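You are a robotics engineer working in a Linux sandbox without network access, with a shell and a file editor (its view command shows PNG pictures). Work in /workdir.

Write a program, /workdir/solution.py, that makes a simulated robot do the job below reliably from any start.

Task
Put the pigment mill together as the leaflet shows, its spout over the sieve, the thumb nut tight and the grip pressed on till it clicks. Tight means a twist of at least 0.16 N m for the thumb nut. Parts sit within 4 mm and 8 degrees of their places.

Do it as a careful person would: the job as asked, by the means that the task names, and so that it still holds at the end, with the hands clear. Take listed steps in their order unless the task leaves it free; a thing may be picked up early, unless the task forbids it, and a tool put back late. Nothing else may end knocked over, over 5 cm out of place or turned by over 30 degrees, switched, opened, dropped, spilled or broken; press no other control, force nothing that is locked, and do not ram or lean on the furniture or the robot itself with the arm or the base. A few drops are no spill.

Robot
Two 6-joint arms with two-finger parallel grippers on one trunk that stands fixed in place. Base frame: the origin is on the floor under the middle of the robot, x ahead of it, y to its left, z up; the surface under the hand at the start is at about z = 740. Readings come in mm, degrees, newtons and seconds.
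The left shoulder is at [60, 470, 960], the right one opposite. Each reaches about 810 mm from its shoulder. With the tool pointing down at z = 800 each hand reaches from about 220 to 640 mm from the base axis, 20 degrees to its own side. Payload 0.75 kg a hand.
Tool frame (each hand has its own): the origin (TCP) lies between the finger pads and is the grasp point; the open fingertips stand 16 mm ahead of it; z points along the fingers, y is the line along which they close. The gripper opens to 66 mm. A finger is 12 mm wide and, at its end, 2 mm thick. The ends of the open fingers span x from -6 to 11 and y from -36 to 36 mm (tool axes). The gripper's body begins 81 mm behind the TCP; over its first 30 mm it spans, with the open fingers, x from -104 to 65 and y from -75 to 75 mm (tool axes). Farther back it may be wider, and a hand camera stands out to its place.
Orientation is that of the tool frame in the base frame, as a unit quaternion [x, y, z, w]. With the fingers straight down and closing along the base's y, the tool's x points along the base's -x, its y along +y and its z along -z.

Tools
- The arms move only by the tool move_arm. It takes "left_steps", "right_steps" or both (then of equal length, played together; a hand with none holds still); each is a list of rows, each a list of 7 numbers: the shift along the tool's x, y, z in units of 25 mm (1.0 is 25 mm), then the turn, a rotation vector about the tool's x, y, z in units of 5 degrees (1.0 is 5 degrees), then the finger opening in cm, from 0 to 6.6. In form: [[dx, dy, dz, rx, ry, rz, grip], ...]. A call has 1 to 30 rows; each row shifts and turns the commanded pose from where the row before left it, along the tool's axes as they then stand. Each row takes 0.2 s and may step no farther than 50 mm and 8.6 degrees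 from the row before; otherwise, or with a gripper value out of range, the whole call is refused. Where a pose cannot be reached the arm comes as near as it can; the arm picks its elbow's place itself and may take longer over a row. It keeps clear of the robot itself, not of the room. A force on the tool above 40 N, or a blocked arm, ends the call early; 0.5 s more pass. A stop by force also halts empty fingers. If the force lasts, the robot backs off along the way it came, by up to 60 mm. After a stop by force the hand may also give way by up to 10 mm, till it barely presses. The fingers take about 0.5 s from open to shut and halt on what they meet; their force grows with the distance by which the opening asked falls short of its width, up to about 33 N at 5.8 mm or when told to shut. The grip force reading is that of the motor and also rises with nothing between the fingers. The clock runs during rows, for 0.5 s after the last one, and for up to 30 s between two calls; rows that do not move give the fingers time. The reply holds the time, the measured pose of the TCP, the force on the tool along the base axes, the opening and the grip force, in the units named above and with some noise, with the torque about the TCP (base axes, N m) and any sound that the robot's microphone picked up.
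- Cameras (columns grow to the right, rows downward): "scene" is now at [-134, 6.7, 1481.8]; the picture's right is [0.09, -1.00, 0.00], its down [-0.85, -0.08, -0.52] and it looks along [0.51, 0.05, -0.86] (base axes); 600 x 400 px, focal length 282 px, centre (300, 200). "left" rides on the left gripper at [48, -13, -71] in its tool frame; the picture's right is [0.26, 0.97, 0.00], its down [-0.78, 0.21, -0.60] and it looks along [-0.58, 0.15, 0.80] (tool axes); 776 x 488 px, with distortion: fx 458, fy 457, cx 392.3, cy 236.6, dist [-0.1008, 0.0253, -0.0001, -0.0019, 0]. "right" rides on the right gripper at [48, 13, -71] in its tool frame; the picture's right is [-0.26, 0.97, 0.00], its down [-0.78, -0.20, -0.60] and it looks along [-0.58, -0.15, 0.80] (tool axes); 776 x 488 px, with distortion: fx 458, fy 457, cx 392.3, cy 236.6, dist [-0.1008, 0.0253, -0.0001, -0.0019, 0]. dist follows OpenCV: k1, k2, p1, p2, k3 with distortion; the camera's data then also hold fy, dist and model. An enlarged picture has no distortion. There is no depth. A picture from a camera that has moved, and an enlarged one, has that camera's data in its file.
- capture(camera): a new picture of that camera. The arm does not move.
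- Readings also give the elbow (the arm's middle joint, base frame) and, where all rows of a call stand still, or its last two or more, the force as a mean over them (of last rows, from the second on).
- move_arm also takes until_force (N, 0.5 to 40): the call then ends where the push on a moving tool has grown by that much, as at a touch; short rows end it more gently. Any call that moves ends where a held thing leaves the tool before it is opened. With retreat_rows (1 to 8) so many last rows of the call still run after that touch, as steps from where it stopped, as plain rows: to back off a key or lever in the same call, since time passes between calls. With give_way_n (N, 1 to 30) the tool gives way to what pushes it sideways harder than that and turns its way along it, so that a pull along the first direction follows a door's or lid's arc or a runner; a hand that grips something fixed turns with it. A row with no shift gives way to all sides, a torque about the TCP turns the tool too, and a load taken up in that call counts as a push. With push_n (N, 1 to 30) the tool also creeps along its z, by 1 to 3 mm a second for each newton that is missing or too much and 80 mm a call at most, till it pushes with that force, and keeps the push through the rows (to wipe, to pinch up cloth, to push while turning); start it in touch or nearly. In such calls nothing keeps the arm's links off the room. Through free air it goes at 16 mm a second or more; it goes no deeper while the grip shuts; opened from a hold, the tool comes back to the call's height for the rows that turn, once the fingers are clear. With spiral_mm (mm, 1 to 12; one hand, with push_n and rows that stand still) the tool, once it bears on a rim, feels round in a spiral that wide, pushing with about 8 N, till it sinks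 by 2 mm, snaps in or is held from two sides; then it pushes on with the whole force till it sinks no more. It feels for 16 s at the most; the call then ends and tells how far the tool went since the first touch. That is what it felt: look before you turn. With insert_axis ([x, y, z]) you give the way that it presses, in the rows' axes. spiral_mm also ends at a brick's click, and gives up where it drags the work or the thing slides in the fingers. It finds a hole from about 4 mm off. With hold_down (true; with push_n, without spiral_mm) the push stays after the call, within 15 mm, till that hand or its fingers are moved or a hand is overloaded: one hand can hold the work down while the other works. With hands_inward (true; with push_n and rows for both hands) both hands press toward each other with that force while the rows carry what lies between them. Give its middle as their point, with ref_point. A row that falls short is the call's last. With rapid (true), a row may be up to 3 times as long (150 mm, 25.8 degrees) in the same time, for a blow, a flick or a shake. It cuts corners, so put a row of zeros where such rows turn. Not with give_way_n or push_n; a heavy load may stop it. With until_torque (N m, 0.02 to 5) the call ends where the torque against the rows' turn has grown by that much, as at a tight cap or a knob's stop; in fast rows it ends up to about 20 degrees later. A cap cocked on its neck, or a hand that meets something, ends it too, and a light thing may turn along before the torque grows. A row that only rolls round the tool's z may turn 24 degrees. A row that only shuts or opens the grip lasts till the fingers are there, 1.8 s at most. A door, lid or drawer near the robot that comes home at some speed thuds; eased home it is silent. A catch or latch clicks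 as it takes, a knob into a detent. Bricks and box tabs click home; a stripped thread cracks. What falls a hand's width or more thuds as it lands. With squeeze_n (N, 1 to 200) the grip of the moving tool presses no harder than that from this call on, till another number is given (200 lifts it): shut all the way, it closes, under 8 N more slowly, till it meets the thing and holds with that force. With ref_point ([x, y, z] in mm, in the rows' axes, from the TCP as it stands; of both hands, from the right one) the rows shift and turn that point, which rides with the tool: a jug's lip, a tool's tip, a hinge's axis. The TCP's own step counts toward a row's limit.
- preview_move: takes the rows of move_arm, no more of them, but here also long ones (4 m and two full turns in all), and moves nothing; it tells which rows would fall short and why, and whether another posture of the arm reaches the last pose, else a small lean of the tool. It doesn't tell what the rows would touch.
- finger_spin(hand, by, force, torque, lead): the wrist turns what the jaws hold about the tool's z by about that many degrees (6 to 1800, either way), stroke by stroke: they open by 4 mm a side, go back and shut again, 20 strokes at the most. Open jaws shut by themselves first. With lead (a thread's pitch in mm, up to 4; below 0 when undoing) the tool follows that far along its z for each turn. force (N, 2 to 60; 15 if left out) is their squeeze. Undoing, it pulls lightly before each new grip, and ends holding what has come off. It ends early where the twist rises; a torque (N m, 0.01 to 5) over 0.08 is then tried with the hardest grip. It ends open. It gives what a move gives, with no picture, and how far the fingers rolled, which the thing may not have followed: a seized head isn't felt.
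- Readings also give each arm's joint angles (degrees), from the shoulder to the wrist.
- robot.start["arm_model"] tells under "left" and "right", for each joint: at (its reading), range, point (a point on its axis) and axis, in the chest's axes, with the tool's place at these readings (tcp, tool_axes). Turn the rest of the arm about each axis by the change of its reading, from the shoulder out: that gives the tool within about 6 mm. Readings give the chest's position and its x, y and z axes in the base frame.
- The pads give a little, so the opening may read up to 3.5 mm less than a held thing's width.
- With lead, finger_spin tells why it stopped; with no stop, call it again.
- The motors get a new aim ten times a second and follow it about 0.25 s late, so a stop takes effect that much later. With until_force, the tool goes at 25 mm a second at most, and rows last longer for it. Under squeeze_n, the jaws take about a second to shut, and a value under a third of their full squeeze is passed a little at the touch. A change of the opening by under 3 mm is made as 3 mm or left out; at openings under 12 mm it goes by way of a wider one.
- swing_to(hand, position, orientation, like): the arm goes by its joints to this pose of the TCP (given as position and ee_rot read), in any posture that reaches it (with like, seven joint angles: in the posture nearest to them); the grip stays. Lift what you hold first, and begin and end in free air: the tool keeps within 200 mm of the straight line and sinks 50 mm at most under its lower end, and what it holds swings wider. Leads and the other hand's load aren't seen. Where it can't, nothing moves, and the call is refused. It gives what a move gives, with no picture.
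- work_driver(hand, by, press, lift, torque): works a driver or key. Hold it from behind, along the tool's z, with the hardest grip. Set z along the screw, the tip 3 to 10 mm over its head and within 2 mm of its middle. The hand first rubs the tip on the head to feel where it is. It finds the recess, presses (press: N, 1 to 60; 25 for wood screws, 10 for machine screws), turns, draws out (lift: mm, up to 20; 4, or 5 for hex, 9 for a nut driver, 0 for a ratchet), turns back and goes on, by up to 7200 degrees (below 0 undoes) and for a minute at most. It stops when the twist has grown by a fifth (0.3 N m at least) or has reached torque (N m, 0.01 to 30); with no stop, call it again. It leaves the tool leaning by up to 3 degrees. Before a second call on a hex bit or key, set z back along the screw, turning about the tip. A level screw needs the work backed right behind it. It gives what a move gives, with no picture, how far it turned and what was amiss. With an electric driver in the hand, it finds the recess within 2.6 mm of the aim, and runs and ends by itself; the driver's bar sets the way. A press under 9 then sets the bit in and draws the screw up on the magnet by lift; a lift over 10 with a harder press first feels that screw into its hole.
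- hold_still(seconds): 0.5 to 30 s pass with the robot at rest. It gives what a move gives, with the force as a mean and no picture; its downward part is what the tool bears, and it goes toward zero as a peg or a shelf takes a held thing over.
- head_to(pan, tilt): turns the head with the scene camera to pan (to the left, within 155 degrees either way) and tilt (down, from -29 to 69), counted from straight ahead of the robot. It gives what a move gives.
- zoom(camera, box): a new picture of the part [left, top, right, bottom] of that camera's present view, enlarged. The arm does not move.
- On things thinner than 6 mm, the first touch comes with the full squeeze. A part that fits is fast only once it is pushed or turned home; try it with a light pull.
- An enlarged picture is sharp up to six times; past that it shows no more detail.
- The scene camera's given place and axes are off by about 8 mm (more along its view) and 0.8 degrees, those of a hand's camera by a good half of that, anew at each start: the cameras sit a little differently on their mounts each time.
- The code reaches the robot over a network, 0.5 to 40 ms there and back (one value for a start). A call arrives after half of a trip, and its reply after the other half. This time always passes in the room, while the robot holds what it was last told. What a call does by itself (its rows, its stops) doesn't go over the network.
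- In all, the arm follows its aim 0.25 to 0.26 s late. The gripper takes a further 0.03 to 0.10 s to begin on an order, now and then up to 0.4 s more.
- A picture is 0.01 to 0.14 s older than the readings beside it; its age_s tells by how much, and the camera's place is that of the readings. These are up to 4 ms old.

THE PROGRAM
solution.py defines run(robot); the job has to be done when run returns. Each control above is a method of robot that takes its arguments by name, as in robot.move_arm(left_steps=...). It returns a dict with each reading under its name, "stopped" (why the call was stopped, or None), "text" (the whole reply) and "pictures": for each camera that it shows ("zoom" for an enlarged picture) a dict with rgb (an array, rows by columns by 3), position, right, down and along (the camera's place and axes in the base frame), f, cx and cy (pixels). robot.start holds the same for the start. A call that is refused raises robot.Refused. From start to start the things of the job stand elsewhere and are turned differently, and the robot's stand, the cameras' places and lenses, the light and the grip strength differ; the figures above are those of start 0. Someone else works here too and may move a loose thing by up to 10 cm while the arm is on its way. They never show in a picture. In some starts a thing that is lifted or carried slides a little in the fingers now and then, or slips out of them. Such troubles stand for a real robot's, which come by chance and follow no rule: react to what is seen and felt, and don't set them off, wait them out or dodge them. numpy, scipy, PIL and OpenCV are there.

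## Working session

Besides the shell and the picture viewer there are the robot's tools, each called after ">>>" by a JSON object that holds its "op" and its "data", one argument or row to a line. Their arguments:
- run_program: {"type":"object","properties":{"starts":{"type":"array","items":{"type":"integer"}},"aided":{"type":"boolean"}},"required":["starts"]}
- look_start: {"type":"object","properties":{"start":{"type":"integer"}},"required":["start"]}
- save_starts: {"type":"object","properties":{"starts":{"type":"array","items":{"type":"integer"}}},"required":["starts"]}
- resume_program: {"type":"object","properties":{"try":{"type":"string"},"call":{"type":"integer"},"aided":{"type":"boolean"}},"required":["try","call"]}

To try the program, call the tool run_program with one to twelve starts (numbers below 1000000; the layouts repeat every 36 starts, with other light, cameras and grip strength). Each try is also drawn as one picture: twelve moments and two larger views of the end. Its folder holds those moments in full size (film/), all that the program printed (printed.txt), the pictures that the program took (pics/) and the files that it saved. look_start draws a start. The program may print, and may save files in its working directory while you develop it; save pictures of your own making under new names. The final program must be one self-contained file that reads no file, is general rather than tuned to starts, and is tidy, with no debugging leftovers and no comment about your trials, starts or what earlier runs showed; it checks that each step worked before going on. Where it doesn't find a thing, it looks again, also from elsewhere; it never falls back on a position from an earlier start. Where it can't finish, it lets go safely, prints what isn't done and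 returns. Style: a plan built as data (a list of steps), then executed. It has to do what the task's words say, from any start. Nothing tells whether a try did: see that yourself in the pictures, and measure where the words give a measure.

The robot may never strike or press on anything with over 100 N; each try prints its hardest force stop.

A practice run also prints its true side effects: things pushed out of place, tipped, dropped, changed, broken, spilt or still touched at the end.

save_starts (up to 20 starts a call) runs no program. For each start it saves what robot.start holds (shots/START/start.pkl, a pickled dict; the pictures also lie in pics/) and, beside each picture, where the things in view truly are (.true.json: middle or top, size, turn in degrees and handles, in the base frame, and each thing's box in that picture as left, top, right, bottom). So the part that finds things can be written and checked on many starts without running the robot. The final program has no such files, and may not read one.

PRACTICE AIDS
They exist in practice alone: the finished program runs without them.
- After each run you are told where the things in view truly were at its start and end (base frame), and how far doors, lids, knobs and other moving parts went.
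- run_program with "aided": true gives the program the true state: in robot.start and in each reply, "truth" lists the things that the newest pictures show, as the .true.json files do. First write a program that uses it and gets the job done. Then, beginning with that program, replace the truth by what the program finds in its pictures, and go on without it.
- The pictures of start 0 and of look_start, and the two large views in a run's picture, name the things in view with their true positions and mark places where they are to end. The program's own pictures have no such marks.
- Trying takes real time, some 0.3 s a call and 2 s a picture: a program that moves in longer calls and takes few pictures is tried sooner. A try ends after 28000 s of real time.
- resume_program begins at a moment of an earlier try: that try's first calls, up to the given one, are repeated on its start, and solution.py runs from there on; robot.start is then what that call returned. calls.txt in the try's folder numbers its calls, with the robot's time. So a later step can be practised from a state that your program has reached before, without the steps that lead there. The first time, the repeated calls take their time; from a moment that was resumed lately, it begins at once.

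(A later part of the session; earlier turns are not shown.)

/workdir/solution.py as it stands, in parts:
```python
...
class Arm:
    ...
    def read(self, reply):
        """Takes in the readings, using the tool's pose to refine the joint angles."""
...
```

```bash
cd /workdir && sed -n 1860,2363p solution.py
```

```text
            for offset in [(0, 0)] + [offset for *_, offset in matches(view, part, things, 50, count=2)]:
                part.T = pose((view.ray(pixel + offset) - view.ray(pixel)) @ R * distance) @ start
                fit([(view, part)], {part: (3, 1, 3, 4, 7, 4)}, things, (20, 14, 9, 6))
                score, count = fit([(view, part)], {part: (1.5, 2.5)}, things, (4, 3, 2))[0]
                if part.shape.clearance(apply(inv(part.T), pads)).min() < 2:
                    results.append((score * min(0.1 + count / in_view, 1) - 0.005 * norm(gap(expected, part.T)[:3]), score, part.T))
        _, score, T = max(results, key=lambda result: result[0])
        part.T = T if score > 0.35 else expected
        return score

    def pick(self, part, move):
        """Takes a part as planned and lifts it. Returns False, without touching it, if it lies otherwise than planned for."""
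        arm, tool, grasp, opening, *_ = move
        bench, planned, approach = self.bench, part.world, inv(part.world) @ tool

        def as_planned(reach):
            score = self.spot(arm, part, reach)
            moved = gap(planned @ pose(part.hold), part.world @ pose(part.hold))
            same = norm(moved[:3]) < 12 and norm(moved[3:]) < 20
            if not same and score < 0.62:
                raise Trouble(f"it is not clear how the {part.name} lies")
            return same

        bench.park(bench.other(arm))
        arm.opening = opening
        bench.reach(arm, tool @ shift(z=-BACK_OFF))
        if not as_planned(25):
            return False
        arm.line(part.world @ approach @ shift(z=-22), step=12)
        if not as_planned(8):
            self.withdraw(arm)
            return False
        self.tried = [(part, grasp)]
        self.seize(arm, part, part.world @ approach, grasp)
        self.lift(arm)
        if self.see_in_hand(arm) < 0.35:
            raise Trouble(f"the {part.name} is not seen in the hand")
        if norm(apply(part.T, grasp[:3, 3])) > 8:
            raise Trouble(f"the {part.name} has slid in the fingers")
        return True

    def seize(self, arm, part, tool, grasp):
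        """Goes straight to the tool's pose and shuts the fingers on the part."""
        arm.settle(tool, within=1.2, tries=2, step=6)
        arm.grip(0, rest=3)
        if not max(part.width - 5, 0.5) < arm.width < part.width + 4:
            raise Trouble(f"the fingers missed the {part.name}")
        part.taken_from = None if part.on_mill else part.world
        arm.held, part.parent, part.T = part, arm.tool, inv(grasp)

    def lift(self, arm):
        """Lifts the held part clear. One that sticks on the mill is let go."""
        part, start, rise = arm.held, arm.tool.T, self.bench.rise(arm.held)
        if not self.bench.over_seat(part):
            return arm.line(lifted(start, rise), step=7, rest=2)
        for height in np.linspace(0, rise, int(rise / 20) + 2)[1:]:
            arm.line(lifted(start, height), step=4, rest=2, learn=False)
            if arm.tool.T[2, 3] < start[2, 3] + height - 11:
                arm.take_stock()
                self.release(arm)
                raise Trouble(f"the {part.name} sticks on the mill")

    def release(self, arm):
        part = arm.held
        self.bench.set_loose(part)
        arm.held, part.on_mill = None, self.bench.over_seat(part)
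        arm.grip(part.opening, rest=2)

    def withdraw(self, arm):
        arm.line(backed_off(arm, arm.tool.T), step=10, rest=2)

    # Putting a part in its place

    def watch(self, arm, target, tools):
        """Brings the other hand to where its camera sees the target from the side."""
        watcher = self.bench.other(arm)
        working = [body for tool in tools for body in arm.bodies(arm.joints_for(tool))]
        postures, sights = self.bench.viewpoints(watcher, target, (210, 260, 330, 420), (20, 30, 40, 50), 30, working)
        if not len(postures):
            raise Trouble("no place to watch from")
        eyes = (watcher.tool_at(postures) @ watcher.camera.T)[:, :3, 3]
        own = unit(np.cross(target - (tools[0] @ arm.camera.T)[:3, 3], UP))
        marks = target + np.vstack([at_height(polygon(14, 6), z) for z in (-12, 6)])
        screens = arm.bodies(arm.joints_for(tools[0])) + [self.bench.stand]
        hidden = np.array([1 - visible_from(eye, marks, screens).mean() for eye in eyes])
        costs = strain(postures) + 4 * hidden + 3 * (1 - np.abs(sights @ own)) + norm(eyes - target, axis=1) / 150
        watcher.opening = WIDE_OPEN
        self.bench.travel(watcher, postures[costs.argmin()], margin=25.0)

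    def measure(self, arm, part, rough=False):
        """Takes a picture with each camera to find where the part is. Returns how well it matches."""
        target = part.world[:3, 3] - 20 * UP
        views = [arm.look(), self.bench.other(arm).close_up(target, 85), self.lookout.close_up(target)]
        start = [(frame, frame.T) for frame in (*(hand.tool for hand in self.arms), part, self.bench.stand)]
        scores = self.fit_all(arm, part, views, rough)
        if scores[0] < 0.45 and not rough:
            for frame, T in start:
                frame.T = T
            scores = self.fit_all(arm, part, views, rough=True)
        return max(scores)

    def fit_all(self, arm, part, views, rough):
        """Fits the part, the mill and both hands to the pictures of the working hand, the watching hand and the head.

        Returns how well the part matches in the first two."""
        bench, watcher = self.bench, self.bench.other(arm)
        seated = [other for other in self.parts.values() if other.seated and other is not part]
        for other in seated:
            bench.set_seated(other)
        things, mill = bench.solids(), [bench.stand] + seated
        pairs = [(view, body) for body in [part] + mill for view in views]
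        if rough:
            if arm.held is part:
                self.see_in_hand(arm, views[0])
            fit([(views[1], body) for body in mill], {watcher.tool: (3, 0.5)}, things, (22, 15, 10, 6), spacing=9)
            frames, results = (arm.tool, watcher.tool, part), []
            start = [frame.T for frame in frames]
            for step in [np.zeros(3), *scan(pairs, arm.tool, things, (8, 8, 4), 2)]:
                arm.tool.T, watcher.tool.T, part.T = pose(step) @ start[0], start[1], start[2]
                scores = fit(pairs, {arm.tool: (2, 0.4), watcher.tool: (1, 0.2), part: (0.7, 1.0)}, things, (12, 7, 4), spacing=9)
                results.append((sum(score * count for score, count in scores) - 0.1 * norm(gap(start[0], arm.tool.T)[:3]) ** 2,
                                [frame.T for frame in frames]))
            arm.tool.T, watcher.tool.T, part.T = max(results, key=lambda result: result[0])[1]
        spreads = {other: (other.play[0],) * 2 + (0.25, 0.3, 0.3, other.play[1]) for other in seated}
        spreads.update({arm.tool: (1.0, 0.2), watcher.tool: (1.5, 0.3), part: (1.0, 1.5), bench.stand: (0.3, 0.3, 0.01, 0.01, 0.01, 0.1)})
        scores = fit(pairs, spreads, things, (8, 5, 3, 2))
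        for hand in self.arms:
            hand.set_trim(hand.tool.T)
        return scores[0][0], scores[1][0]

    def align(self, arm, height, within):
        """Brings the held part over its seat, at this height, by what both cameras see."""
        part = arm.held
        for attempt in range(4):
            believed = part.world
            if self.measure(arm, part, rough=attempt == 0) < 0.35:
                raise Trouble(f"the {part.name} is not seen in the hand")
            goal = part.nearest(lifted(self.bench.seat(part), height))
            miss, surprise = gap(part.world, goal), gap(believed, part.world)
            if norm(miss[:2]) < within and abs(miss[2]) < 3.5 and norm(miss[3:]) < 1.5:
                return
            arm.settle(goal @ inv(part.T), within, tries=2, step=5)
            if norm(surprise[:3]) < within / 2 and norm(miss[:3]) < 6:
                return

    def stir(self, arm, target, radius, turn):
        """Leads the held part round the target in a spiral, turning it to and fro, so that it finds its way in."""
        t = np.linspace(0, 1, 20)
        size = np.minimum(np.minimum(0.35 + t, 6 * (1 - t)), 1)
        tools = [target @ shift(*(s * radius * np.array([np.cos(a), np.sin(a)]))) @ rz(s * turn * np.sin(0.7 * a)) @ inv(arm.held.T)
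                 for s, a in zip(size, 6 * np.pi * t)]
        arm.follow(arm.joints_for(np.array(tools)), learn=False)

    def lower(self, arm, floor, radius):
        """Lowers the held part till it is floor mm above its seat, gently where the fit gets tight, stirring it if it stalls.

        Returns the height that it got to."""
        part, stalls = arm.held, 0
        target = part.nearest(self.bench.seat(part))

        def height():
            return part.world[2, 3] - target[2, 3]

        while height() > floor + 1.2 and stalls < 3:
            start = height()
            aim = max(floor - 2.5, min(part.entry, start) - 4.5 - stalls if start > part.entry - 5 else start - 20)
            arm.line(lifted(target, aim) @ inv(part.T), step=4, rest=0, learn=False)
            if height() > max(aim + 3, floor + 1.2):
                self.stir(arm, lifted(target, aim), radius * (1 + 0.5 * stalls), 2 + stalls if part.symmetry else 0)
            stalls = stalls + 1 if height() > start - 1.5 else 0
        return height()

    def put_down(self, arm, target):
        part = arm.held
        self.bench.reach(arm, lifted(target, LIFT) @ inv(part.T))
        self.see_in_hand(arm)
        arm.settle(lifted(part.nearest(target), 7) @ inv(part.T), within=1.5, tries=2)
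        arm.line(lifted(part.nearest(target), -3) @ inv(part.T), step=3, rest=0, learn=False)
        self.release(arm)
        part.T = part.nearest(pose((*part.T[:2, 3], target[2, 3]), target[:3, :3]))
        self.withdraw(arm)

    def hover(self, arm, seat, turn):
        """Brings the held part over its seat, and the other hand to where it can watch."""
        part = arm.held
        tools = [lifted(seat, rise) @ inv(part.T) for rise in (part.entry, part.clear + 25, 0)]
        self.bench.reach(arm, lifted(seat, part.clear + 18) @ inv(part.T))
        last = seat @ rz(turn) @ inv(part.T)
        self.watch(arm, lifted(seat, part.entry)[:3, 3], tools + [last, last @ shift(z=-BACK_OFF)])
        if part.clear > part.entry:
            self.align(arm, part.clear + 10, 2.5)
            arm.line(lifted(part.nearest(self.bench.seat(part)), part.entry + 7) @ inv(part.T), step=7)

    def thread_on(self, arm, floor=0.0):
        """Lowers the held part onto its seat, or to this height above it."""
        part = arm.held
        for radius in (1.5, 2, 2.5, 2.5):
            self.align(arm, part.entry + 5, 1.2)
            height = self.lower(arm, floor, radius)
            self.measure(arm, part, rough=True)
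            if self.bench.offset(part)[0] < 3:
                return
            arm.line(lifted(arm.tool.T, part.entry + 5 - height), step=4, rest=2, learn=False)
        raise Trouble(f"the {part.name} does not go on")

    def square_up(self, arm):
        """Turns the held part about the spindle till it is square with the stand."""
        part = arm.held
        for _ in range(3):
            if abs(self.bench.askew(part)) < 0.8:
                return
            arm.line(part.world @ rz(-self.bench.askew(part)) @ inv(part.T), step=2, learn=False)
            self.measure(arm, part)

    def set_aside(self, part):
        """Puts a part in a free place on the board, if a hand can take it. Returns whether one could."""
        for _ in range(3):
            move = self.bench.next_move(part, aside=True)
            if move is None:
                break
            if self.pick(part, move):
                self.put_down(move.arm, move.target)
                return True
        return False

    def make_room(self, part):
        """Helps with a part that no hand can take: moves another out of its way, or pushes it into the open."""
        bench = self.bench
        if not any(self.set_aside(other) for other in bench.hindrances(part)):
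            arm, tool, push = bench.best_shove(part)
            bench.park(bench.other(arm))
            arm.opening = 0
            bench.reach(arm, lifted(tool, LIFT))
            arm.settle(tool, within=1.5, tries=2, step=6)
            arm.line(pose(push) @ tool, step=5, learn=False)
            arm.line(lifted(pose(push - 4 * unit(push)) @ tool, LIFT), step=7, rest=2)
            part.T = pose(push - 9 * unit(push)) @ part.T
        self.locate(part)

    def bring(self, part, turn=0.0):
        """Takes a part, by way of the board if need be, and holds it over its seat. Returns the arm that holds it."""
        for _ in range(8):
            move = self.bench.next_move(part, turn)
            if move is None:
                self.make_room(part)
            elif self.pick(part, move):
                if move.last:
                    self.hover(move.arm, move.target, turn)
                    return move.arm
                self.put_down(move.arm, move.target)
        raise Trouble(f"the {part.name} could not be brought into a good grip")

    def leave(self, arm):
        """Lets go of the held part and checks that it sits in its place."""
        part = arm.held
        self.release(arm)
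        self.withdraw(arm)
        part.T = lifted(part.T, max(-self.bench.height(part), 0))
        part.found = self.measure(arm, part, rough=True) > 0.35
        if not self.sits(part):
            raise Trouble(f"the {part.name} does not sit in its place")

    def leave_square(self, arm):
        """Leaves a part that can turn on the spindle square with the stand, taking it again if it turns as it is let go."""
        part = arm.held
        for tries_left in (2, 1, 0):
            self.square_up(arm)
            grasp = inv(part.T)
            self.leave(arm)
            if abs(self.bench.askew(part)) < TURNING[part.name] or not tries_left:
                return
            self.seize(arm, part, part.world @ grasp, grasp)

    def sits(self, part):
        distance, angle = self.bench.offset(part)
        return part.found and distance < 3 and angle < 4.5

    def place(self, name):
        part = self.parts[name]
        self.locate(part)
        if not self.sits(part) or (name in TURNING and abs(self.bench.askew(part)) > 1.5 * TURNING[name]):
            arm = self.bring(part)
            self.thread_on(arm)
            if name in TURNING:
                self.leave_square(arm)
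            else:
                self.leave(arm)
        self.bench.set_seated(part)

    # The thumb nut

    def arc(self, part, tool, angle, step):
        """The tool poses, at most step degrees apart, of a turn about the part's seat."""
        seat = self.bench.seat(part)
        return np.array([seat @ rz(a) @ inv(seat) @ tool for a in np.linspace(0, angle, int(abs(angle) / step) + 2)])

    def start_thread(self, part):
        """Sets the nut on the spindle's tip and gives it a first turn."""
        arm = self.bring(part, turn=-FIRST_STROKE)
        for attempt in range(5):
            self.align(arm, part.entry + 5, 1.0)
            pressed = lifted(part.nearest(self.bench.seat(part)), THREAD_START - 3.5)
            arm.line(pressed @ inv(part.T), step=4, rest=0, learn=False)
            self.stir(arm, pressed, 1.5 + 0.3 * attempt, 0)
            self.measure(arm, part, rough=True)
            miss = gap(part.nearest(lifted(self.bench.seat(part), THREAD_START)), part.world)
            if norm(miss[:2]) < 1.6 and miss[2] < 0.8 and norm(miss[3:]) < 4:
                break
            arm.line(lifted(arm.tool.T, 7), step=4, rest=2, learn=False)
        else:
            raise Trouble(f"the {part.name} does not find the thread")
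        tools = self.arc(part, lifted(part.world, -2) @ inv(part.T), -FIRST_STROKE, 5)
        arm.follow(arm.joints_for(tools[1:]), learn=False)
        self.release(arm)
        self.withdraw(arm)
        part.found = self.measure(arm, part, rough=True) > 0.35
        if not self.on_thread(part):
            raise Trouble(f"the {part.name} has not caught the thread")
        self.handy = arm

    def on_thread(self, part):
        return part.found and self.bench.over_seat(part) and self.bench.height(part) < THREAD_START + 1.2 and lean(part.world) < 5

    def screw_on(self, name):
        part = self.parts[name]
        if not self.on_thread(part):
            self.locate(part)
        if not self.on_thread(part):
            self.start_thread(part)
        self.screw_tight(part)

    def screw_tight(self, part):
        """Turns the nut down stroke by stroke till the twist stops the hand twice in a row."""
        bench = self.bench
        arm, grasp, angle = bench.best_stroke(part, self.handy)
        height, stops, idle, unseen = bench.height(part), 0, 0, np.inf

        def first_pose():
            return lifted(bench.seat(part), height) @ grasp

        bench.park(bench.other(arm))
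        arm.opening = part.opening
        bench.reach(arm, backed_off(arm, first_pose()))
        self.watch(arm, part.centre, [*self.arc(part, first_pose(), -angle, 20), arm.tool.T])
        part.found = self.measure(arm, part, rough=True) > 0.35
        if not self.on_thread(part):
            raise Trouble(f"the {part.name} is not seen on the spindle")
        arm.line(first_pose(), step=6)
        for _ in range(int(1.5 * THREAD_START / PITCH * 360 / angle) + 6):
            travel = PITCH * angle / 360
            if unseen > 400 or height < travel + 0.6:
                arm.take_stock()
                part.T = part.nearest(lifted(bench.seat(part), height))
                part.found = self.measure(arm, part) > 0.35
                if not part.found:
                    raise Trouble(f"the {part.name} is not seen on the spindle")
                height, unseen = bench.height(part), 0
                idle += height < 0.45
                if height < 0.8 and (stops >= 2 or idle > 2 + 150 / angle):
                    self.withdraw(arm)
                    return bench.set_seated(part)
                if stops >= 4:
                    raise Trouble(f"the {part.name} binds before it is down")
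                arm.settle(first_pose(), within=1.5, tries=1)
            tools = self.arc(part, first_pose(), -angle, 3 if height < travel + 0.4 else 7.9)
            arm.grip(0)
            if abs(arm.width - part.width) > 3.5:
                raise Trouble(f"the fingers missed the {part.name}")
            stopped = arm.follow(arm.joints_for(tools[1:]), learn=False, until_torque=TWIST)["stopped"]
            arm.grip(part.opening)
            turned = min(np.linspace(0, angle, len(tools))[np.argmin([norm(gap(T, arm.tool.T)[3:]) for T in tools])], angle)
            if stopped:
                arm.take_stock()
            stops, unseen = (stops + 1, np.inf) if stopped else (0, unseen + angle)
            height = max(height - PITCH * turned / 360, 0)
            arm.follow(arm.joints_for(self.arc(part, first_pose(), -turned, 7.9)[-2::-1]))
        raise Trouble(f"the {part.name} does not get tight")

    # The grip

    def clicked(self):
        return self.link.clicks > self.clicks_before

    def press(self, arm, forces):
        """Presses straight down, harder and harder, till the click is heard or the fingers slide."""
        start, q = arm.tool.T, arm.q
        for arm.push in forces:
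            arm.follow([q], rest=2, learn=False)
            if self.clicked() or norm(gap(start, arm.tool.T)[:3]) > 4.5:
                break
        for arm.push in np.linspace(arm.push, 0, 4)[1:]:
            arm.follow([q], learn=False)

    def press_top(self, part):
        """Presses on the part's top with shut fingers, which bear more than their grip does."""
        bench = self.bench
        arm, touch = bench.best_press(part)
        bench.park(bench.other(arm))
        arm.opening = 0
        bench.reach(arm, lifted(part.world, LIFT) @ touch)
        self.watch(arm, part.centre, [lifted(part.world, rise) @ touch for rise in (0, LIFT)])
        part.found = self.measure(arm, part, rough=True) > 0.35
        if not self.sits(part):
            raise Trouble(f"the {part.name} is not on its pin")
        arm.settle(lifted(part.world, 5) @ touch, within=1.0, step=5)
        arm.line(lifted(part.world, -2) @ touch, step=3, learn=False)
        self.press(arm, range(8, 37, 4))
        arm.line(lifted(part.world, LIFT) @ touch, step=6, rest=2)

    def press_on(self, name):
        part = self.parts[name]
        if not part.seated:
            self.locate(part)
        if not self.sits(part):
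            self.bench.set_loose(part)
            arm = self.bring(part)
            self.clicks_before = self.link.clicks
            self.thread_on(arm, floor=1.5)
            self.press(arm, GRIP_PUSHES)
            self.leave(arm)
        self.bench.set_seated(part)
        if not self.clicked():
            self.press_top(part)
        if not self.clicked():
            raise Trouble(f"the {part.name} has not clicked")

    # Ending a step, well or badly

    def stand_clear(self):
        self.bench.park_both()

    def free_hands(self):
        """Takes both hands away from the work; a part that is still held is put down on the board."""
        bench = self.bench
        while self.tried:
            Part.discourage(*self.tried.pop())
        for arm in sorted(self.arms, key=lambda arm: arm.held is not None):
            arm.take_stock()
            part = arm.held
            if part is not None and arm.width > 0.2 * part.width:
                self.see_in_hand(arm)
                self.lift(arm)
                self.put_down(arm, bench.resting_place(arm))
            else:
                if part is not None:
                    self.release(arm)
                    part.found, part.fallen = False, True
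                elif arm.opening == 0:
                    arm.grip(min(arm.width + 20, WIDE_OPEN), rest=2)
                if clearance(*arm.feelers(arm.q, arm.width), bench.obstacles(), cap=15.0)[0] < 15:
                    self.withdraw(arm)
            bench.park(arm)


def attempt(action, *arguments):
    """Runs an action; returns what went wrong, if anything."""
    try:
        action(*arguments)
    except (Trouble, ArithmeticError, LookupError, ValueError, RuntimeError, cv2.error) as trouble:
        return str(trouble) or type(trouble).__name__
    return None


PLAN = [
    ("find the stand and the parts", Fitter.survey),
    ("calibrate the left arm", Fitter.calibrate, "left"),
    ("calibrate the right arm", Fitter.calibrate, "right"),
    ("move parts that lie badly", Fitter.set_ready),
    ("put the cup into the ring", Fitter.place, "cup"),
    ("put the sieve on the cup", Fitter.place, "sieve"),
    ("put the pan on the post, its spout over the sieve", Fitter.place, "pan"),
    ("put the bed stone on the post", Fitter.place, "bed stone"),
    ("put the runner stone on the bed stone", Fitter.place, "runner stone"),
    ("put the crank on the runner stone", Fitter.place, "crank"),
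    ("put the collar on the crank", Fitter.place, "collar"),
    ("screw the thumb nut tight", Fitter.screw_on, "thumb nut"),
    ("press the grip on till it clicks", Fitter.press_on, "grip"),
    ("take the hands away", Fitter.stand_clear),
]
TRIES = 9


def carry_out(fitter, words, action, *arguments):
    """Does one step of the plan, freeing the hands and beginning anew when it goes wrong. Returns whether it is done."""
    for _ in range(TRIES):
        trouble = attempt(action, fitter, *arguments)
        if trouble is None:
            return True
        print(f"Could not {words}: {trouble}.")
        if all(attempt(fitter.free_hands) for _ in range(3)):
            break
    return False


def execute(fitter, plan):
    for number, step in enumerate(plan):
        if not carry_out(fitter, *step):
            print("Not done: " + "; ".join(words for words, *_ in plan[number:]) + ".")
            return
    print("The mill is put together.")


def run(robot):
    execute(Fitter(robot), PLAN)
```

```bash
cd /workdir && python3 - <<'E'
import ast,re,collections
src=open('solution.py').read(); t=ast.parse(src)
defs=set()
for n in ast.walk(t):
    if isinstance(n,(ast.FunctionDef,ast.ClassDef)): defs.add(n.name)
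    if isinstance(n,ast.Name) and isinstance(n.ctx,ast.Store): defs.add(n.id)
    if isinstance(n,ast.Attribute) and isinstance(n.ctx,ast.Store): defs.add(n.attr)
    if isinstance(n,ast.alias): defs.add(n.asname or n.name)
loads=collections.Counter()
for n in ast.walk(t):
    if isinstance(n,ast.Name) and isinstance(n.ctx,ast.Load): loads[n.id]+=1
    if isinstance(n,ast.Attribute) and isinstance(n.ctx,ast.Load): loads[n.attr]+=1
print('never read:',sorted(d for d in defs if not loads[d]))
for f in ast.walk(t):
    if isinstance(f,ast.FunctionDef):
        st={n.id for n in ast.walk(f) if isinstance(n,ast.Name) and isinstance(n.ctx,ast.Store)}|{a.arg for a in f.args.args}
        ld={n.id for n in ast.walk(f) if isinstance(n,ast.Name) and isinstance(n.ctx,ast.Load)}
        u=st-ld-{'_','self'}
        if u: print(f.name,u)
print(max(len(l) for l in src.split('\n')))
E
cp solution.py data/final_v1.py; md5sum solution.py; df -h /workdir | tail -1; free -m | head -2
```

```text
never read: ['_']
edge_maps {'total'}
149
b691461094d0d6e7888870b706b7804a  solution.py
/dev/vda        252G   16G   66G  20% /
               total        used        free      shared  buff/cache   available
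Mem:            3984         417        2872          13         971        3566
```

>>> {"op": "run_program", "data": {
  "starts": [20,21,22,23,24,25,26,27,28,29]
}}

```text
start 20: the program ran to its end; ended at 1059 s after 736 calls; force stops 0; side effects: none; picture: runs/032_start20/film.png
truly, at the start (base frame, mm): china cup middle [365.0, -111.0, 769.0], turned 146.0 degrees; brass sieve middle [284.0, -257.0, 758.0], turned 173.0 degrees; copper pan middle [541.0, 304.0, 763.0], turned -75.0 degrees; grey bed stone middle [406.0, 275.0, 768.0], turned -90.0 degrees; red runner stone middle [347.0, 195.0, 769.0], turned -32.0 degrees; crank arm middle [539.0, -303.0, 780.0], turned -90.0 degrees; brass collar middle [402.0, 93.0, 759.0], turned 140.0 degrees; thumb nut middle [321.0, -2.0, 760.0], turned -161.0 degrees; wooden grip middle [410.0, -214.0, 765.0], turned -91.0 degrees; mill stand middle [474.0, -50.0, 835.0], turned -90.0 degrees; mill work board middle [444.0, -45.0, 751.0], turned -90.0 degrees; blue work t-shirt middle [482.0, 502.0, 784.0], its own corners (two of the hem, then the upper outer ends) [[576.0, 510.0, 744.0], [472.0, 483.0, 742.0], [563.0, 631.0, 752.0], [551.0, 443.0, 741.0]], the middle of its top edge [372.0, 534.0, 744.0], 12% lying open
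truly, at the end (base frame, mm): china cup middle [476.0, -96.0, 781.0], turned -124.0 degrees; brass sieve middle [476.0, -96.0, 801.0], turned 9.0 degrees; copper pan middle [475.0, -22.0, 833.0], turned -90.0 degrees; grey bed stone middle [475.0, -10.0, 843.0], turned 0.0 degrees; red runner stone middle [475.0, -10.0, 876.0], turned -89.0 degrees; crank arm middle [475.0, 6.0, 901.0], turned -90.0 degrees; brass collar middle [475.0, -10.0, 902.0], turned 35.0 degrees; thumb nut middle [475.0, -9.0, 917.0], turned -76.0 degrees; wooden grip middle [475.0, 67.0, 920.0], turned -127.0 degrees; blue work t-shirt middle [482.0, 502.0, 784.0], its own corners (two of the hem, then the upper outer ends) [[576.0, 510.0, 744.0], [472.0, 483.0, 742.0], [563.0, 631.0, 752.0], [551.0, 443.0, 741.0]], the middle of its top edge [372.0, 534.0, 744.0], 12% lying open
The mill is put together.

start 21: the program ran to its end; ended at 973 s after 732 calls; force stops 0; side effects: none; picture: runs/032_start21/film.png
truly, at the start (base frame, mm): china cup middle [339.0, -226.0, 769.0], turned -166.0 degrees; brass sieve middle [329.0, 60.0, 762.0], turned 107.0 degrees; copper pan middle [610.0, 415.0, 761.0], turned -15.0 degrees; grey bed stone middle [374.0, 390.0, 768.0], turned -90.0 degrees; red runner stone middle [400.0, 285.0, 769.0], turned -18.0 degrees; crank arm middle [539.0, -203.0, 780.0], turned -90.0 degrees; brass collar middle [374.0, 190.0, 759.0], turned -1.0 degrees; thumb nut middle [446.0, -88.0, 760.0], turned 14.0 degrees; wooden grip middle [481.0, -333.0, 765.0], turned 144.0 degrees; mill stand middle [474.0, 50.0, 835.0], turned -90.0 degrees; mill work board middle [444.0, 55.0, 751.0], turned -90.0 degrees; mill leaflet middle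 [731.0, 64.0, 873.0], turned -93.0 degrees
truly, at the end (base frame, mm): china cup middle [476.0, 1.0, 781.0], turned -28.0 degrees; brass sieve middle [477.0, 2.0, 801.0], turned 77.0 degrees; copper pan middle [476.0, 76.0, 833.0], turned -90.0 degrees; grey bed stone middle [476.0, 88.0, 843.0], turned -90.0 degrees; red runner stone middle [475.0, 89.0, 876.0], turned 91.0 degrees; crank arm middle [475.0, 105.0, 901.0], turned -89.0 degrees; brass collar middle [476.0, 89.0, 902.0], turned 44.0 degrees; thumb nut middle [475.0, 89.0, 917.0], turned -174.0 degrees; wooden grip middle [474.0, 167.0, 920.0], turned -131.0 degrees
The mill is put together.

start 22: the program ran to its end; ended at 1001 s after 708 calls; force stops 0; side effects: none; picture: runs/032_start22/film.png
truly, at the start (base frame, mm): china cup middle [281.0, -327.0, 765.0], turned 98.0 degrees; brass sieve middle [449.0, -205.0, 762.0], turned -13.0 degrees; copper pan middle [553.0, 436.0, 763.0], turned 169.0 degrees; grey bed stone middle [420.0, 448.0, 768.0], turned 130.0 degrees; red runner stone middle [423.0, 237.0, 769.0], turned -172.0 degrees; crank arm middle [539.0, -203.0, 780.0], turned -90.0 degrees; brass collar middle [355.0, 233.0, 759.0], turned 61.0 degrees; thumb nut middle [312.0, -260.0, 760.0], turned -32.0 degrees; wooden grip middle [309.0, -29.0, 765.0], turned -160.0 degrees; mill stand middle [474.0, 50.0, 835.0], turned -90.0 degrees; mill work board middle [444.0, 55.0, 751.0], turned -90.0 degrees; mill leaflet middle [722.0, 75.0, 873.0], turned -90.0 degrees
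truly, at the end (base frame, mm): china cup middle [475.0, 4.0, 781.0], turned -5.0 degrees; brass sieve middle [475.0, 4.0, 801.0], turned 140.0 degrees; copper pan middle [474.0, 78.0, 833.0], turned -90.0 degrees; grey bed stone middle [474.0, 91.0, 843.0], turned 91.0 degrees; red runner stone middle [473.0, 90.0, 876.0], turned -89.0 degrees; crank arm middle [472.0, 107.0, 901.0], turned -89.0 degrees; brass collar middle [473.0, 91.0, 902.0], turned 170.0 degrees; thumb nut middle [473.0, 91.0, 917.0], turned 62.0 degrees; wooden grip middle [471.0, 168.0, 920.0], turned 166.0 degrees; blue work t-shirt middle [482.0, 603.0, 784.0], its own corners (two of the hem, then the upper outer ends) [[576.0, 611.0, 744.0], [471.0, 584.0, 742.0], [562.0, 731.0, 752.0], [551.0, 543.0, 741.0]], the middle of its top edge [372.0, 634.0, 744.0], 12% lying open
Could not put the pan on the post, its spout over the sieve: the left arm was stopped: stopped in row 8 (left hand): the held thing left the tool; the commanded pose is now the measured one.
The mill is put together.

start 23: the program ran to its end; ended at 968 s after 730 calls; force stops 0; side effects: none; picture: runs/032_start23/film.png
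truly, at the start (base frame, mm): china cup middle [589.0, -422.0, 769.0], turned 59.0 degrees; brass sieve middle [455.0, -300.0, 762.0], turned -173.0 degrees; copper pan middle [559.0, 228.0, 763.0], turned -115.0 degrees; grey bed stone middle [497.0, 364.0, 766.0], turned 86.0 degrees; red runner stone middle [428.0, 266.0, 769.0], turned -106.0 degrees; crank arm middle [589.0, -303.0, 780.0], turned -90.0 degrees; brass collar middle [424.0, 376.0, 747.0], turned 171.0 degrees; thumb nut middle [446.0, -186.0, 760.0], turned 76.0 degrees; wooden grip middle [375.0, -388.0, 765.0], turned 83.0 degrees; mill stand middle [524.0, -50.0, 835.0], turned -90.0 degrees; mill work board middle [494.0, -45.0, 751.0], turned -90.0 degrees
truly, at the end (base frame, mm): china cup middle [525.0, -98.0, 781.0], turned 163.0 degrees; brass sieve middle [526.0, -98.0, 801.0], turned -52.0 degrees; copper pan middle [524.0, -24.0, 833.0], turned -90.0 degrees; grey bed stone middle [525.0, -11.0, 843.0], turned -90.0 degrees; red runner stone middle [525.0, -11.0, 876.0], turned -180.0 degrees; crank arm middle [526.0, 6.0, 901.0], turned -90.0 degrees; brass collar middle [525.0, -11.0, 902.0], turned 5.0 degrees; thumb nut middle [524.0, -10.0, 917.0], turned -18.0 degrees; wooden grip middle [526.0, 68.0, 920.0], turned 167.0 degrees
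Could not put the cup into the ring: it is not clear how the cup lies.
The mill is put together.

start 24: the program ran to its end; ended at 1162 s after 839 calls; force stops 0; side effects: none; picture: runs/032_start24/film.png
truly, at the start (base frame, mm): china cup middle [438.0, -148.0, 769.0], turned 0.0 degrees; brass sieve middle [364.0, 29.0, 762.0], turned 110.0 degrees; copper pan middle [638.0, 372.0, 763.0], turned 123.0 degrees; grey bed stone middle [399.0, 426.0, 768.0], turned 145.0 degrees; red runner stone middle [437.0, 325.0, 769.0], turned 51.0 degrees; crank arm middle [589.0, -203.0, 780.0], turned -90.0 degrees; brass collar middle [528.0, 197.0, 759.0], turned 75.0 degrees; thumb nut middle [379.0, -343.0, 760.0], turned 168.0 degrees; wooden grip middle [480.0, -354.0, 760.0], turned -69.0 degrees; mill stand middle [524.0, 50.0, 835.0], turned -90.0 degrees; mill work board middle [494.0, 55.0, 751.0], turned -90.0 degrees
truly, at the end (base frame, mm): china cup middle [524.0, 4.0, 781.0], turned 78.0 degrees; brass sieve middle [523.0, 3.0, 801.0], turned 36.0 degrees; copper pan middle [523.0, 78.0, 833.0], turned -90.0 degrees; grey bed stone middle [524.0, 91.0, 843.0], turned 0.0 degrees; red runner stone middle [523.0, 91.0, 876.0], turned 90.0 degrees; crank arm middle [522.0, 107.0, 901.0], turned -89.0 degrees; brass collar middle [524.0, 91.0, 902.0], turned 89.0 degrees; thumb nut middle [523.0, 91.0, 917.0], turned -125.0 degrees; wooden grip middle [521.0, 169.0, 920.0], turned 64.0 degrees
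The mill is put together.

start 25: the program ran to its end; ended at 979 s after 742 calls; force stops 0; side effects: none; picture: runs/032_start25/film.png
truly, at the start (base frame, mm): china cup middle [283.0, -427.0, 765.0], turned -120.0 degrees; brass sieve middle [295.0, -313.0, 762.0], turned -146.0 degrees; copper pan middle [558.0, 307.0, 763.0], turned 117.0 degrees; grey bed stone middle [551.0, 132.0, 768.0], turned 102.0 degrees; red runner stone middle [405.0, 109.0, 769.0], turned 141.0 degrees; crank arm middle [539.0, -303.0, 780.0], turned -90.0 degrees; brass collar middle [448.0, 180.0, 759.0], turned 6.0 degrees; thumb nut middle [378.0, -417.0, 760.0], turned 134.0 degrees; wooden grip middle [421.0, -284.0, 765.0], turned 51.0 degrees; mill stand middle [474.0, -50.0, 835.0], turned -90.0 degrees; mill work board middle [444.0, -45.0, 751.0], turned -90.0 degrees; mill leaflet middle [737.0, -51.0, 873.0], turned -83.0 degrees
truly, at the end (base frame, mm): china cup middle [475.0, -97.0, 781.0], turned 148.0 degrees; brass sieve middle [475.0, -97.0, 801.0], turned 94.0 degrees; copper pan middle [475.0, -22.0, 833.0], turned -90.0 degrees; grey bed stone middle [475.0, -9.0, 843.0], turned 90.0 degrees; red runner stone middle [476.0, -9.0, 876.0], turned 90.0 degrees; crank arm middle [476.0, 7.0, 901.0], turned -90.0 degrees; brass collar middle [476.0, -9.0, 902.0], turned -99.0 degrees; thumb nut middle [475.0, -9.0, 917.0], turned -148.0 degrees; wooden grip middle [477.0, 68.0, 920.0], turned 158.0 degrees; blue work t-shirt middle [482.0, 502.0, 784.0], its own corners (two of the hem, then the upper outer ends) [[576.0, 510.0, 744.0], [472.0, 483.0, 742.0], [563.0, 631.0, 752.0], [551.0, 443.0, 741.0]], the middle of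 its top edge [372.0, 534.0, 744.0], 12% lying open
The mill is put together.

start 26: the program ran to its end; ended at 1041 s after 680 calls; force stops 0; side effects: none; picture: runs/032_start26/film.png
truly, at the start (base frame, mm): china cup middle [328.0, -388.0, 769.0], turned -25.0 degrees; brass sieve middle [319.0, -45.0, 762.0], turned 110.0 degrees; copper pan middle [586.0, 355.0, 763.0], turned 93.0 degrees; grey bed stone middle [406.0, 344.0, 768.0], turned -176.0 degrees; red runner stone middle [406.0, 230.0, 769.0], turned -94.0 degrees; crank arm middle [539.0, -253.0, 780.0], turned -90.0 degrees; brass collar middle [568.0, 155.0, 759.0], turned 42.0 degrees; thumb nut middle [381.0, 112.0, 760.0], turned 111.0 degrees; wooden grip middle [454.0, -290.0, 765.0], turned 4.0 degrees; mill stand middle [474.0, 0.0, 835.0], turned -90.0 degrees; mill work board middle [444.0, 5.0, 751.0], turned -90.0 degrees
truly, at the end (base frame, mm): china cup middle [475.0, -46.0, 781.0], turned -145.0 degrees; brass sieve middle [475.0, -45.0, 801.0], turned 35.0 degrees; copper pan middle [475.0, 28.0, 833.0], turned -90.0 degrees; grey bed stone middle [474.0, 41.0, 843.0], turned -90.0 degrees; red runner stone middle [476.0, 41.0, 876.0], turned 1.0 degrees; crank arm middle [476.0, 57.0, 901.0], turned -90.0 degrees; brass collar middle [475.0, 40.0, 902.0], turned 40.0 degrees; thumb nut middle [475.0, 41.0, 917.0], turned -140.0 degrees; wooden grip middle [476.0, 118.0, 920.0], turned 169.0 degrees; blue work t-shirt middle [482.0, 553.0, 784.0], its own corners (two of the hem, then the upper outer ends) [[576.0, 561.0, 744.0], [471.0, 534.0, 742.0], [563.0, 681.0, 752.0], [551.0, 493.0, 741.0]], the middle of its top edge [372.0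, 584.0, 744.0], 12% lying open
Could not put the pan on the post, its spout over the sieve: the left arm was stopped: stopped in row 7 (left hand): the held thing left the tool; the commanded pose is now the measured one.
Could not put the pan on the post, its spout over the sieve: the pan is not where it was.
The mill is put together.

start 27: the program ran to its end; ended at 1022 s after 769 calls; force stops 0; side effects: none; picture: runs/032_start27/film.png
truly, at the start (base frame, mm): china cup middle [328.0, -274.0, 764.0], turned -57.0 degrees; brass sieve middle [456.0, -98.0, 762.0], turned 3.0 degrees; copper pan middle [607.0, 376.0, 763.0], turned 44.0 degrees; grey bed stone middle [449.0, 420.0, 768.0], turned 60.0 degrees; red runner stone middle [446.0, 276.0, 769.0], turned -63.0 degrees; crank arm middle [589.0, -203.0, 780.0], turned -90.0 degrees; brass collar middle [619.0, 253.0, 759.0], turned 153.0 degrees; thumb nut middle [403.0, 125.0, 760.0], turned -77.0 degrees; wooden grip middle [386.0, -137.0, 765.0], turned -11.0 degrees; mill work board middle [494.0, 55.0, 751.0], turned -90.0 degrees; mill stand middle [524.0, 50.0, 835.0], turned -90.0 degrees
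truly, at the end (base frame, mm): china cup middle [525.0, 3.0, 781.0], turned -174.0 degrees; brass sieve middle [526.0, 4.0, 801.0], turned -41.0 degrees; copper pan middle [526.0, 77.0, 833.0], turned -90.0 degrees; grey bed stone middle [525.0, 90.0, 843.0], turned 0.0 degrees; red runner stone middle [526.0, 89.0, 876.0], turned 1.0 degrees; crank arm middle [526.0, 105.0, 901.0], turned -89.0 degrees; brass collar middle [525.0, 90.0, 902.0], turned 121.0 degrees; thumb nut middle [525.0, 90.0, 917.0], turned 1.0 degrees; wooden grip middle [525.0, 167.0, 920.0], turned 62.0 degrees
The mill is put together.

start 28: the program ran to its end; ended at 1095 s after 762 calls; force stops 0; side effects: none; picture: runs/032_start28/film.png
truly, at the start (base frame, mm): china cup middle [405.0, -202.0, 769.0], turned 114.0 degrees; brass sieve middle [445.0, 24.0, 762.0], turned -180.0 degrees; copper pan middle [578.0, 417.0, 763.0], turned -90.0 degrees; grey bed stone middle [469.0, 404.0, 768.0], turned -145.0 degrees; red runner stone middle [615.0, 287.0, 769.0], turned -174.0 degrees; crank arm middle [639.0, -153.0, 780.0], turned -90.0 degrees; brass collar middle [484.0, 257.0, 759.0], turned -117.0 degrees; thumb nut middle [409.0, -125.0, 760.0], turned -125.0 degrees; wooden grip middle [518.0, -134.0, 765.0], turned -38.0 degrees; mill stand middle [574.0, 100.0, 835.0], turned -90.0 degrees; mill work board middle [544.0, 105.0, 751.0], turned -90.0 degrees
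truly, at the end (base frame, mm): china cup middle [575.0, 53.0, 781.0], turned -142.0 degrees; brass sieve middle [574.0, 53.0, 801.0], turned -164.0 degrees; copper pan middle [574.0, 128.0, 833.0], turned -90.0 degrees; grey bed stone middle [574.0, 140.0, 843.0], turned -90.0 degrees; red runner stone middle [574.0, 142.0, 876.0], turned 180.0 degrees; crank arm middle [574.0, 158.0, 901.0], turned -90.0 degrees; brass collar middle [574.0, 140.0, 902.0], turned 156.0 degrees; thumb nut middle [574.0, 141.0, 917.0], turned 46.0 degrees; wooden grip middle [574.0, 220.0, 920.0], turned 136.0 degrees
Could not put the runner stone on the bed stone: the left arm was stopped: stopped in row 8 (left hand): the held thing left the tool; the commanded pose is now the measured one.
Could not put the runner stone on the bed stone: the runner stone is not where it was.
Could not screw the thumb nut tight: the left arm was stopped: stopped in row 7 (left hand): the held thing left the tool; the commanded pose is now the measured one.
Could not press the grip on till it clicks: the grip is not seen in the hand.
The mill is put together.

start 29: the program ran to its end; ended at 914 s after 622 calls; force stops 0; side effects: none; picture: runs/032_start29/film.png
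truly, at the start (base frame, mm): china cup middle [285.0, -284.0, 766.0], turned -140.0 degrees; brass sieve middle [465.0, -189.0, 762.0], turned 107.0 degrees; copper pan middle [605.0, 313.0, 761.0], turned 50.0 degrees; grey bed stone middle [372.0, 312.0, 768.0], turned -111.0 degrees; red runner stone middle [345.0, 395.0, 769.0], turned -89.0 degrees; crank arm middle [539.0, -253.0, 780.0], turned -90.0 degrees; brass collar middle [568.0, 144.0, 759.0], turned 12.0 degrees; thumb nut middle [280.0, -61.0, 751.0], turned -140.0 degrees; wooden grip middle [391.0, -93.0, 765.0], turned -7.0 degrees; mill stand middle [474.0, 0.0, 835.0], turned -90.0 degrees; mill work board middle [444.0, 5.0, 751.0], turned -90.0 degrees
truly, at the end (base frame, mm): china cup middle [474.0, -46.0, 781.0], turned 124.0 degrees; brass sieve middle [474.0, -47.0, 801.0], turned 1.0 degrees; copper pan middle [473.0, 28.0, 833.0], turned -90.0 degrees; grey bed stone middle [473.0, 41.0, 843.0], turned 179.0 degrees; red runner stone middle [473.0, 42.0, 876.0], turned 0.0 degrees; crank arm middle [472.0, 59.0, 901.0], turned -89.0 degrees; brass collar middle [473.0, 41.0, 902.0], turned 10.0 degrees; thumb nut middle [473.0, 41.0, 917.0], turned 127.0 degrees; wooden grip middle [471.0, 120.0, 920.0], turned -123.0 degrees; blue work t-shirt middle [482.0, 553.0, 784.0], its own corners (two of the hem, then the upper outer ends) [[576.0, 561.0, 744.0], [471.0, 534.0, 742.0], [563.0, 681.0, 752.0], [551.0, 493.0, 741.0]], the middle of its top edge [372.0, 584.0, 744.0], 12% lying open
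The mill is put together.
```

```bash
cd /workdir && ls runs/032_start28 runs/032_start28/film | head -40; wc -l runs/032_start28/calls.txt; tail -n 3 runs/032_start28/calls.txt | cut -c1-400; grep -n -i -E "torque|click|heard" runs/032_start28/calls.txt | tail -8 | cut -c1-300
```

```text
runs/032_start28:
calls.txt
film
film.png
pics
printed.txt
solution.py

runs/032_start28/film:
00_0s.png
01_43s.png
02_79s.png
03_129s.png
04_183s.png
05_260s.png
06_367s.png
07_517s.png
08_710s.png
09_833s.png
10_982s.png
11_1095s.png
762 runs/032_start28/calls.txt
760 1089.9 s swing_to
761 1094.2 s move_arm
762 1095.0 s swing_to
```

View /workdir/runs/032_start28/film.png

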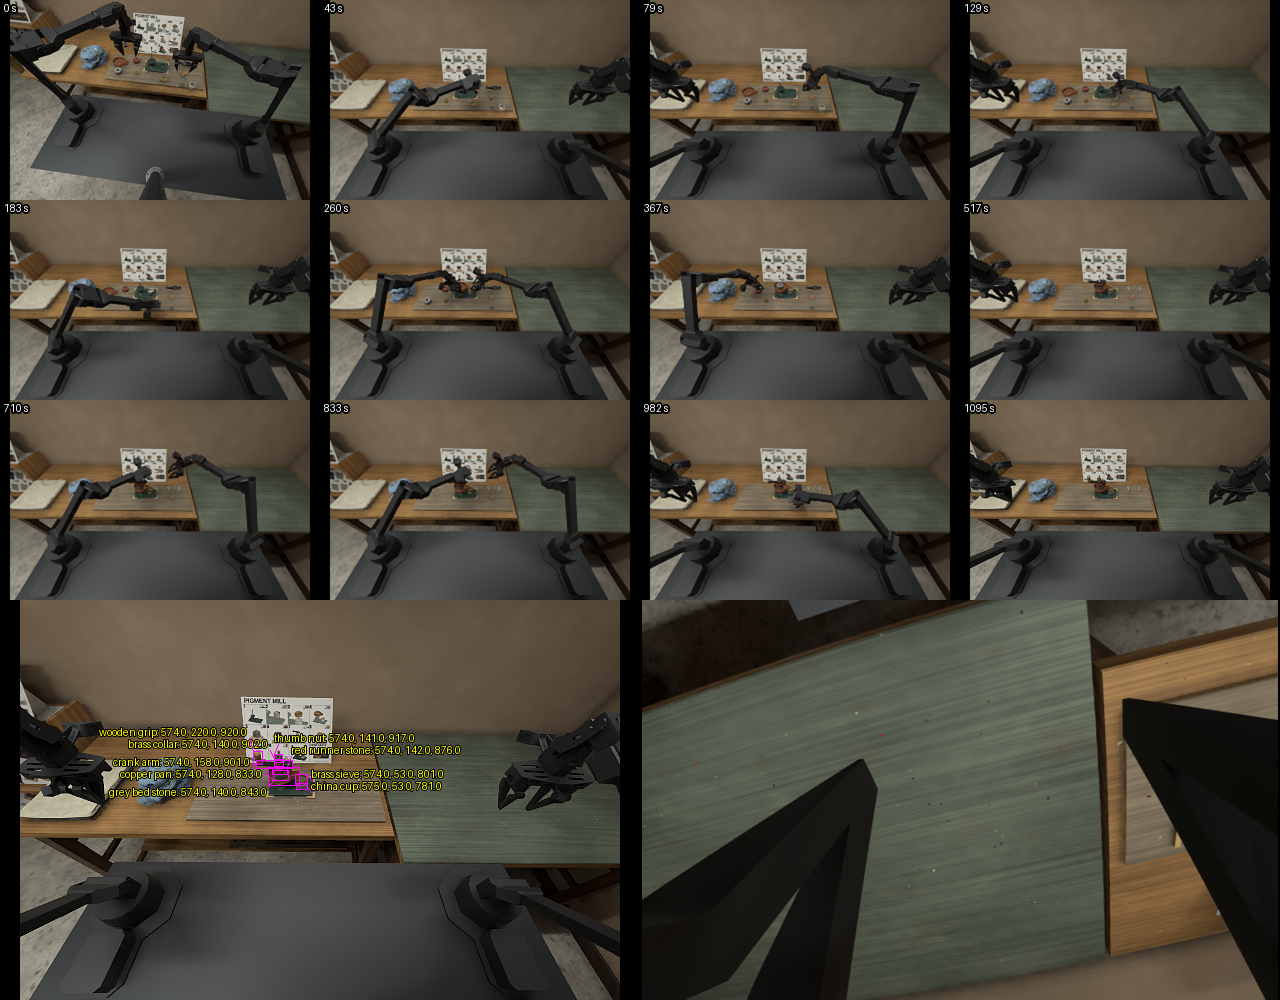

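```bash
cd /workdir && cat > dev/nut.py <<'E'
# how the nut's last strokes ended, from calls.txt: python3 dev/nut.py 032
import sys,glob,re
for r in sorted(sum((glob.glob(f'runs/{a}*') for a in sys.argv[1:]),[])):
    L=[l.split() for l in open(r+'/calls.txt')]
    s=''.join({'move_arm':'m','swing_to':'s','capture':'c','zoom':'z'}.get(l[3],'?') for l in L)
    ms=list(re.finditer(r'mmm(sm+|m+)sczz',s))
    stops=[m for m in ms if m.group(1)[0]=='s']
    print(r[5:],' '.join(('STOP@%d'%(m.start()+2) if m.group(1)[0]=='s' else '-') for m in ms[-9:]))
E
python3 dev/nut.py 032; cat runs/032_start28/printed.txt
```

```text
032_start20 - - - - - - - STOP@634 STOP@644
032_start21 - - - - - - STOP@654 STOP@664
032_start22 - - - - - - - STOP@645
032_start23 - - - - - - - STOP@653 STOP@663
032_start24 - - - - - - STOP@740 STOP@750
032_start25 - - - - - - - STOP@665 STOP@675
032_start26 - - - - - - STOP@587 STOP@597
032_start27 - - - - - - STOP@653 STOP@663
032_start28 - - - - - - STOP@622 STOP@632
032_start29 - - - - - - - STOP@546 STOP@556
Could not put the runner stone on the bed stone: the left arm was stopped: stopped in row 8 (left hand): the held thing left the tool; the commanded pose is now the measured one.
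Could not put the runner stone on the bed stone: the runner stone is not where it was.
Could not screw the thumb nut tight: the left arm was stopped: stopped in row 7 (left hand): the held thing left the tool; the commanded pose is now the measured one.
Could not press the grip on till it clicks: the grip is not seen in the hand.
The mill is put together.
```

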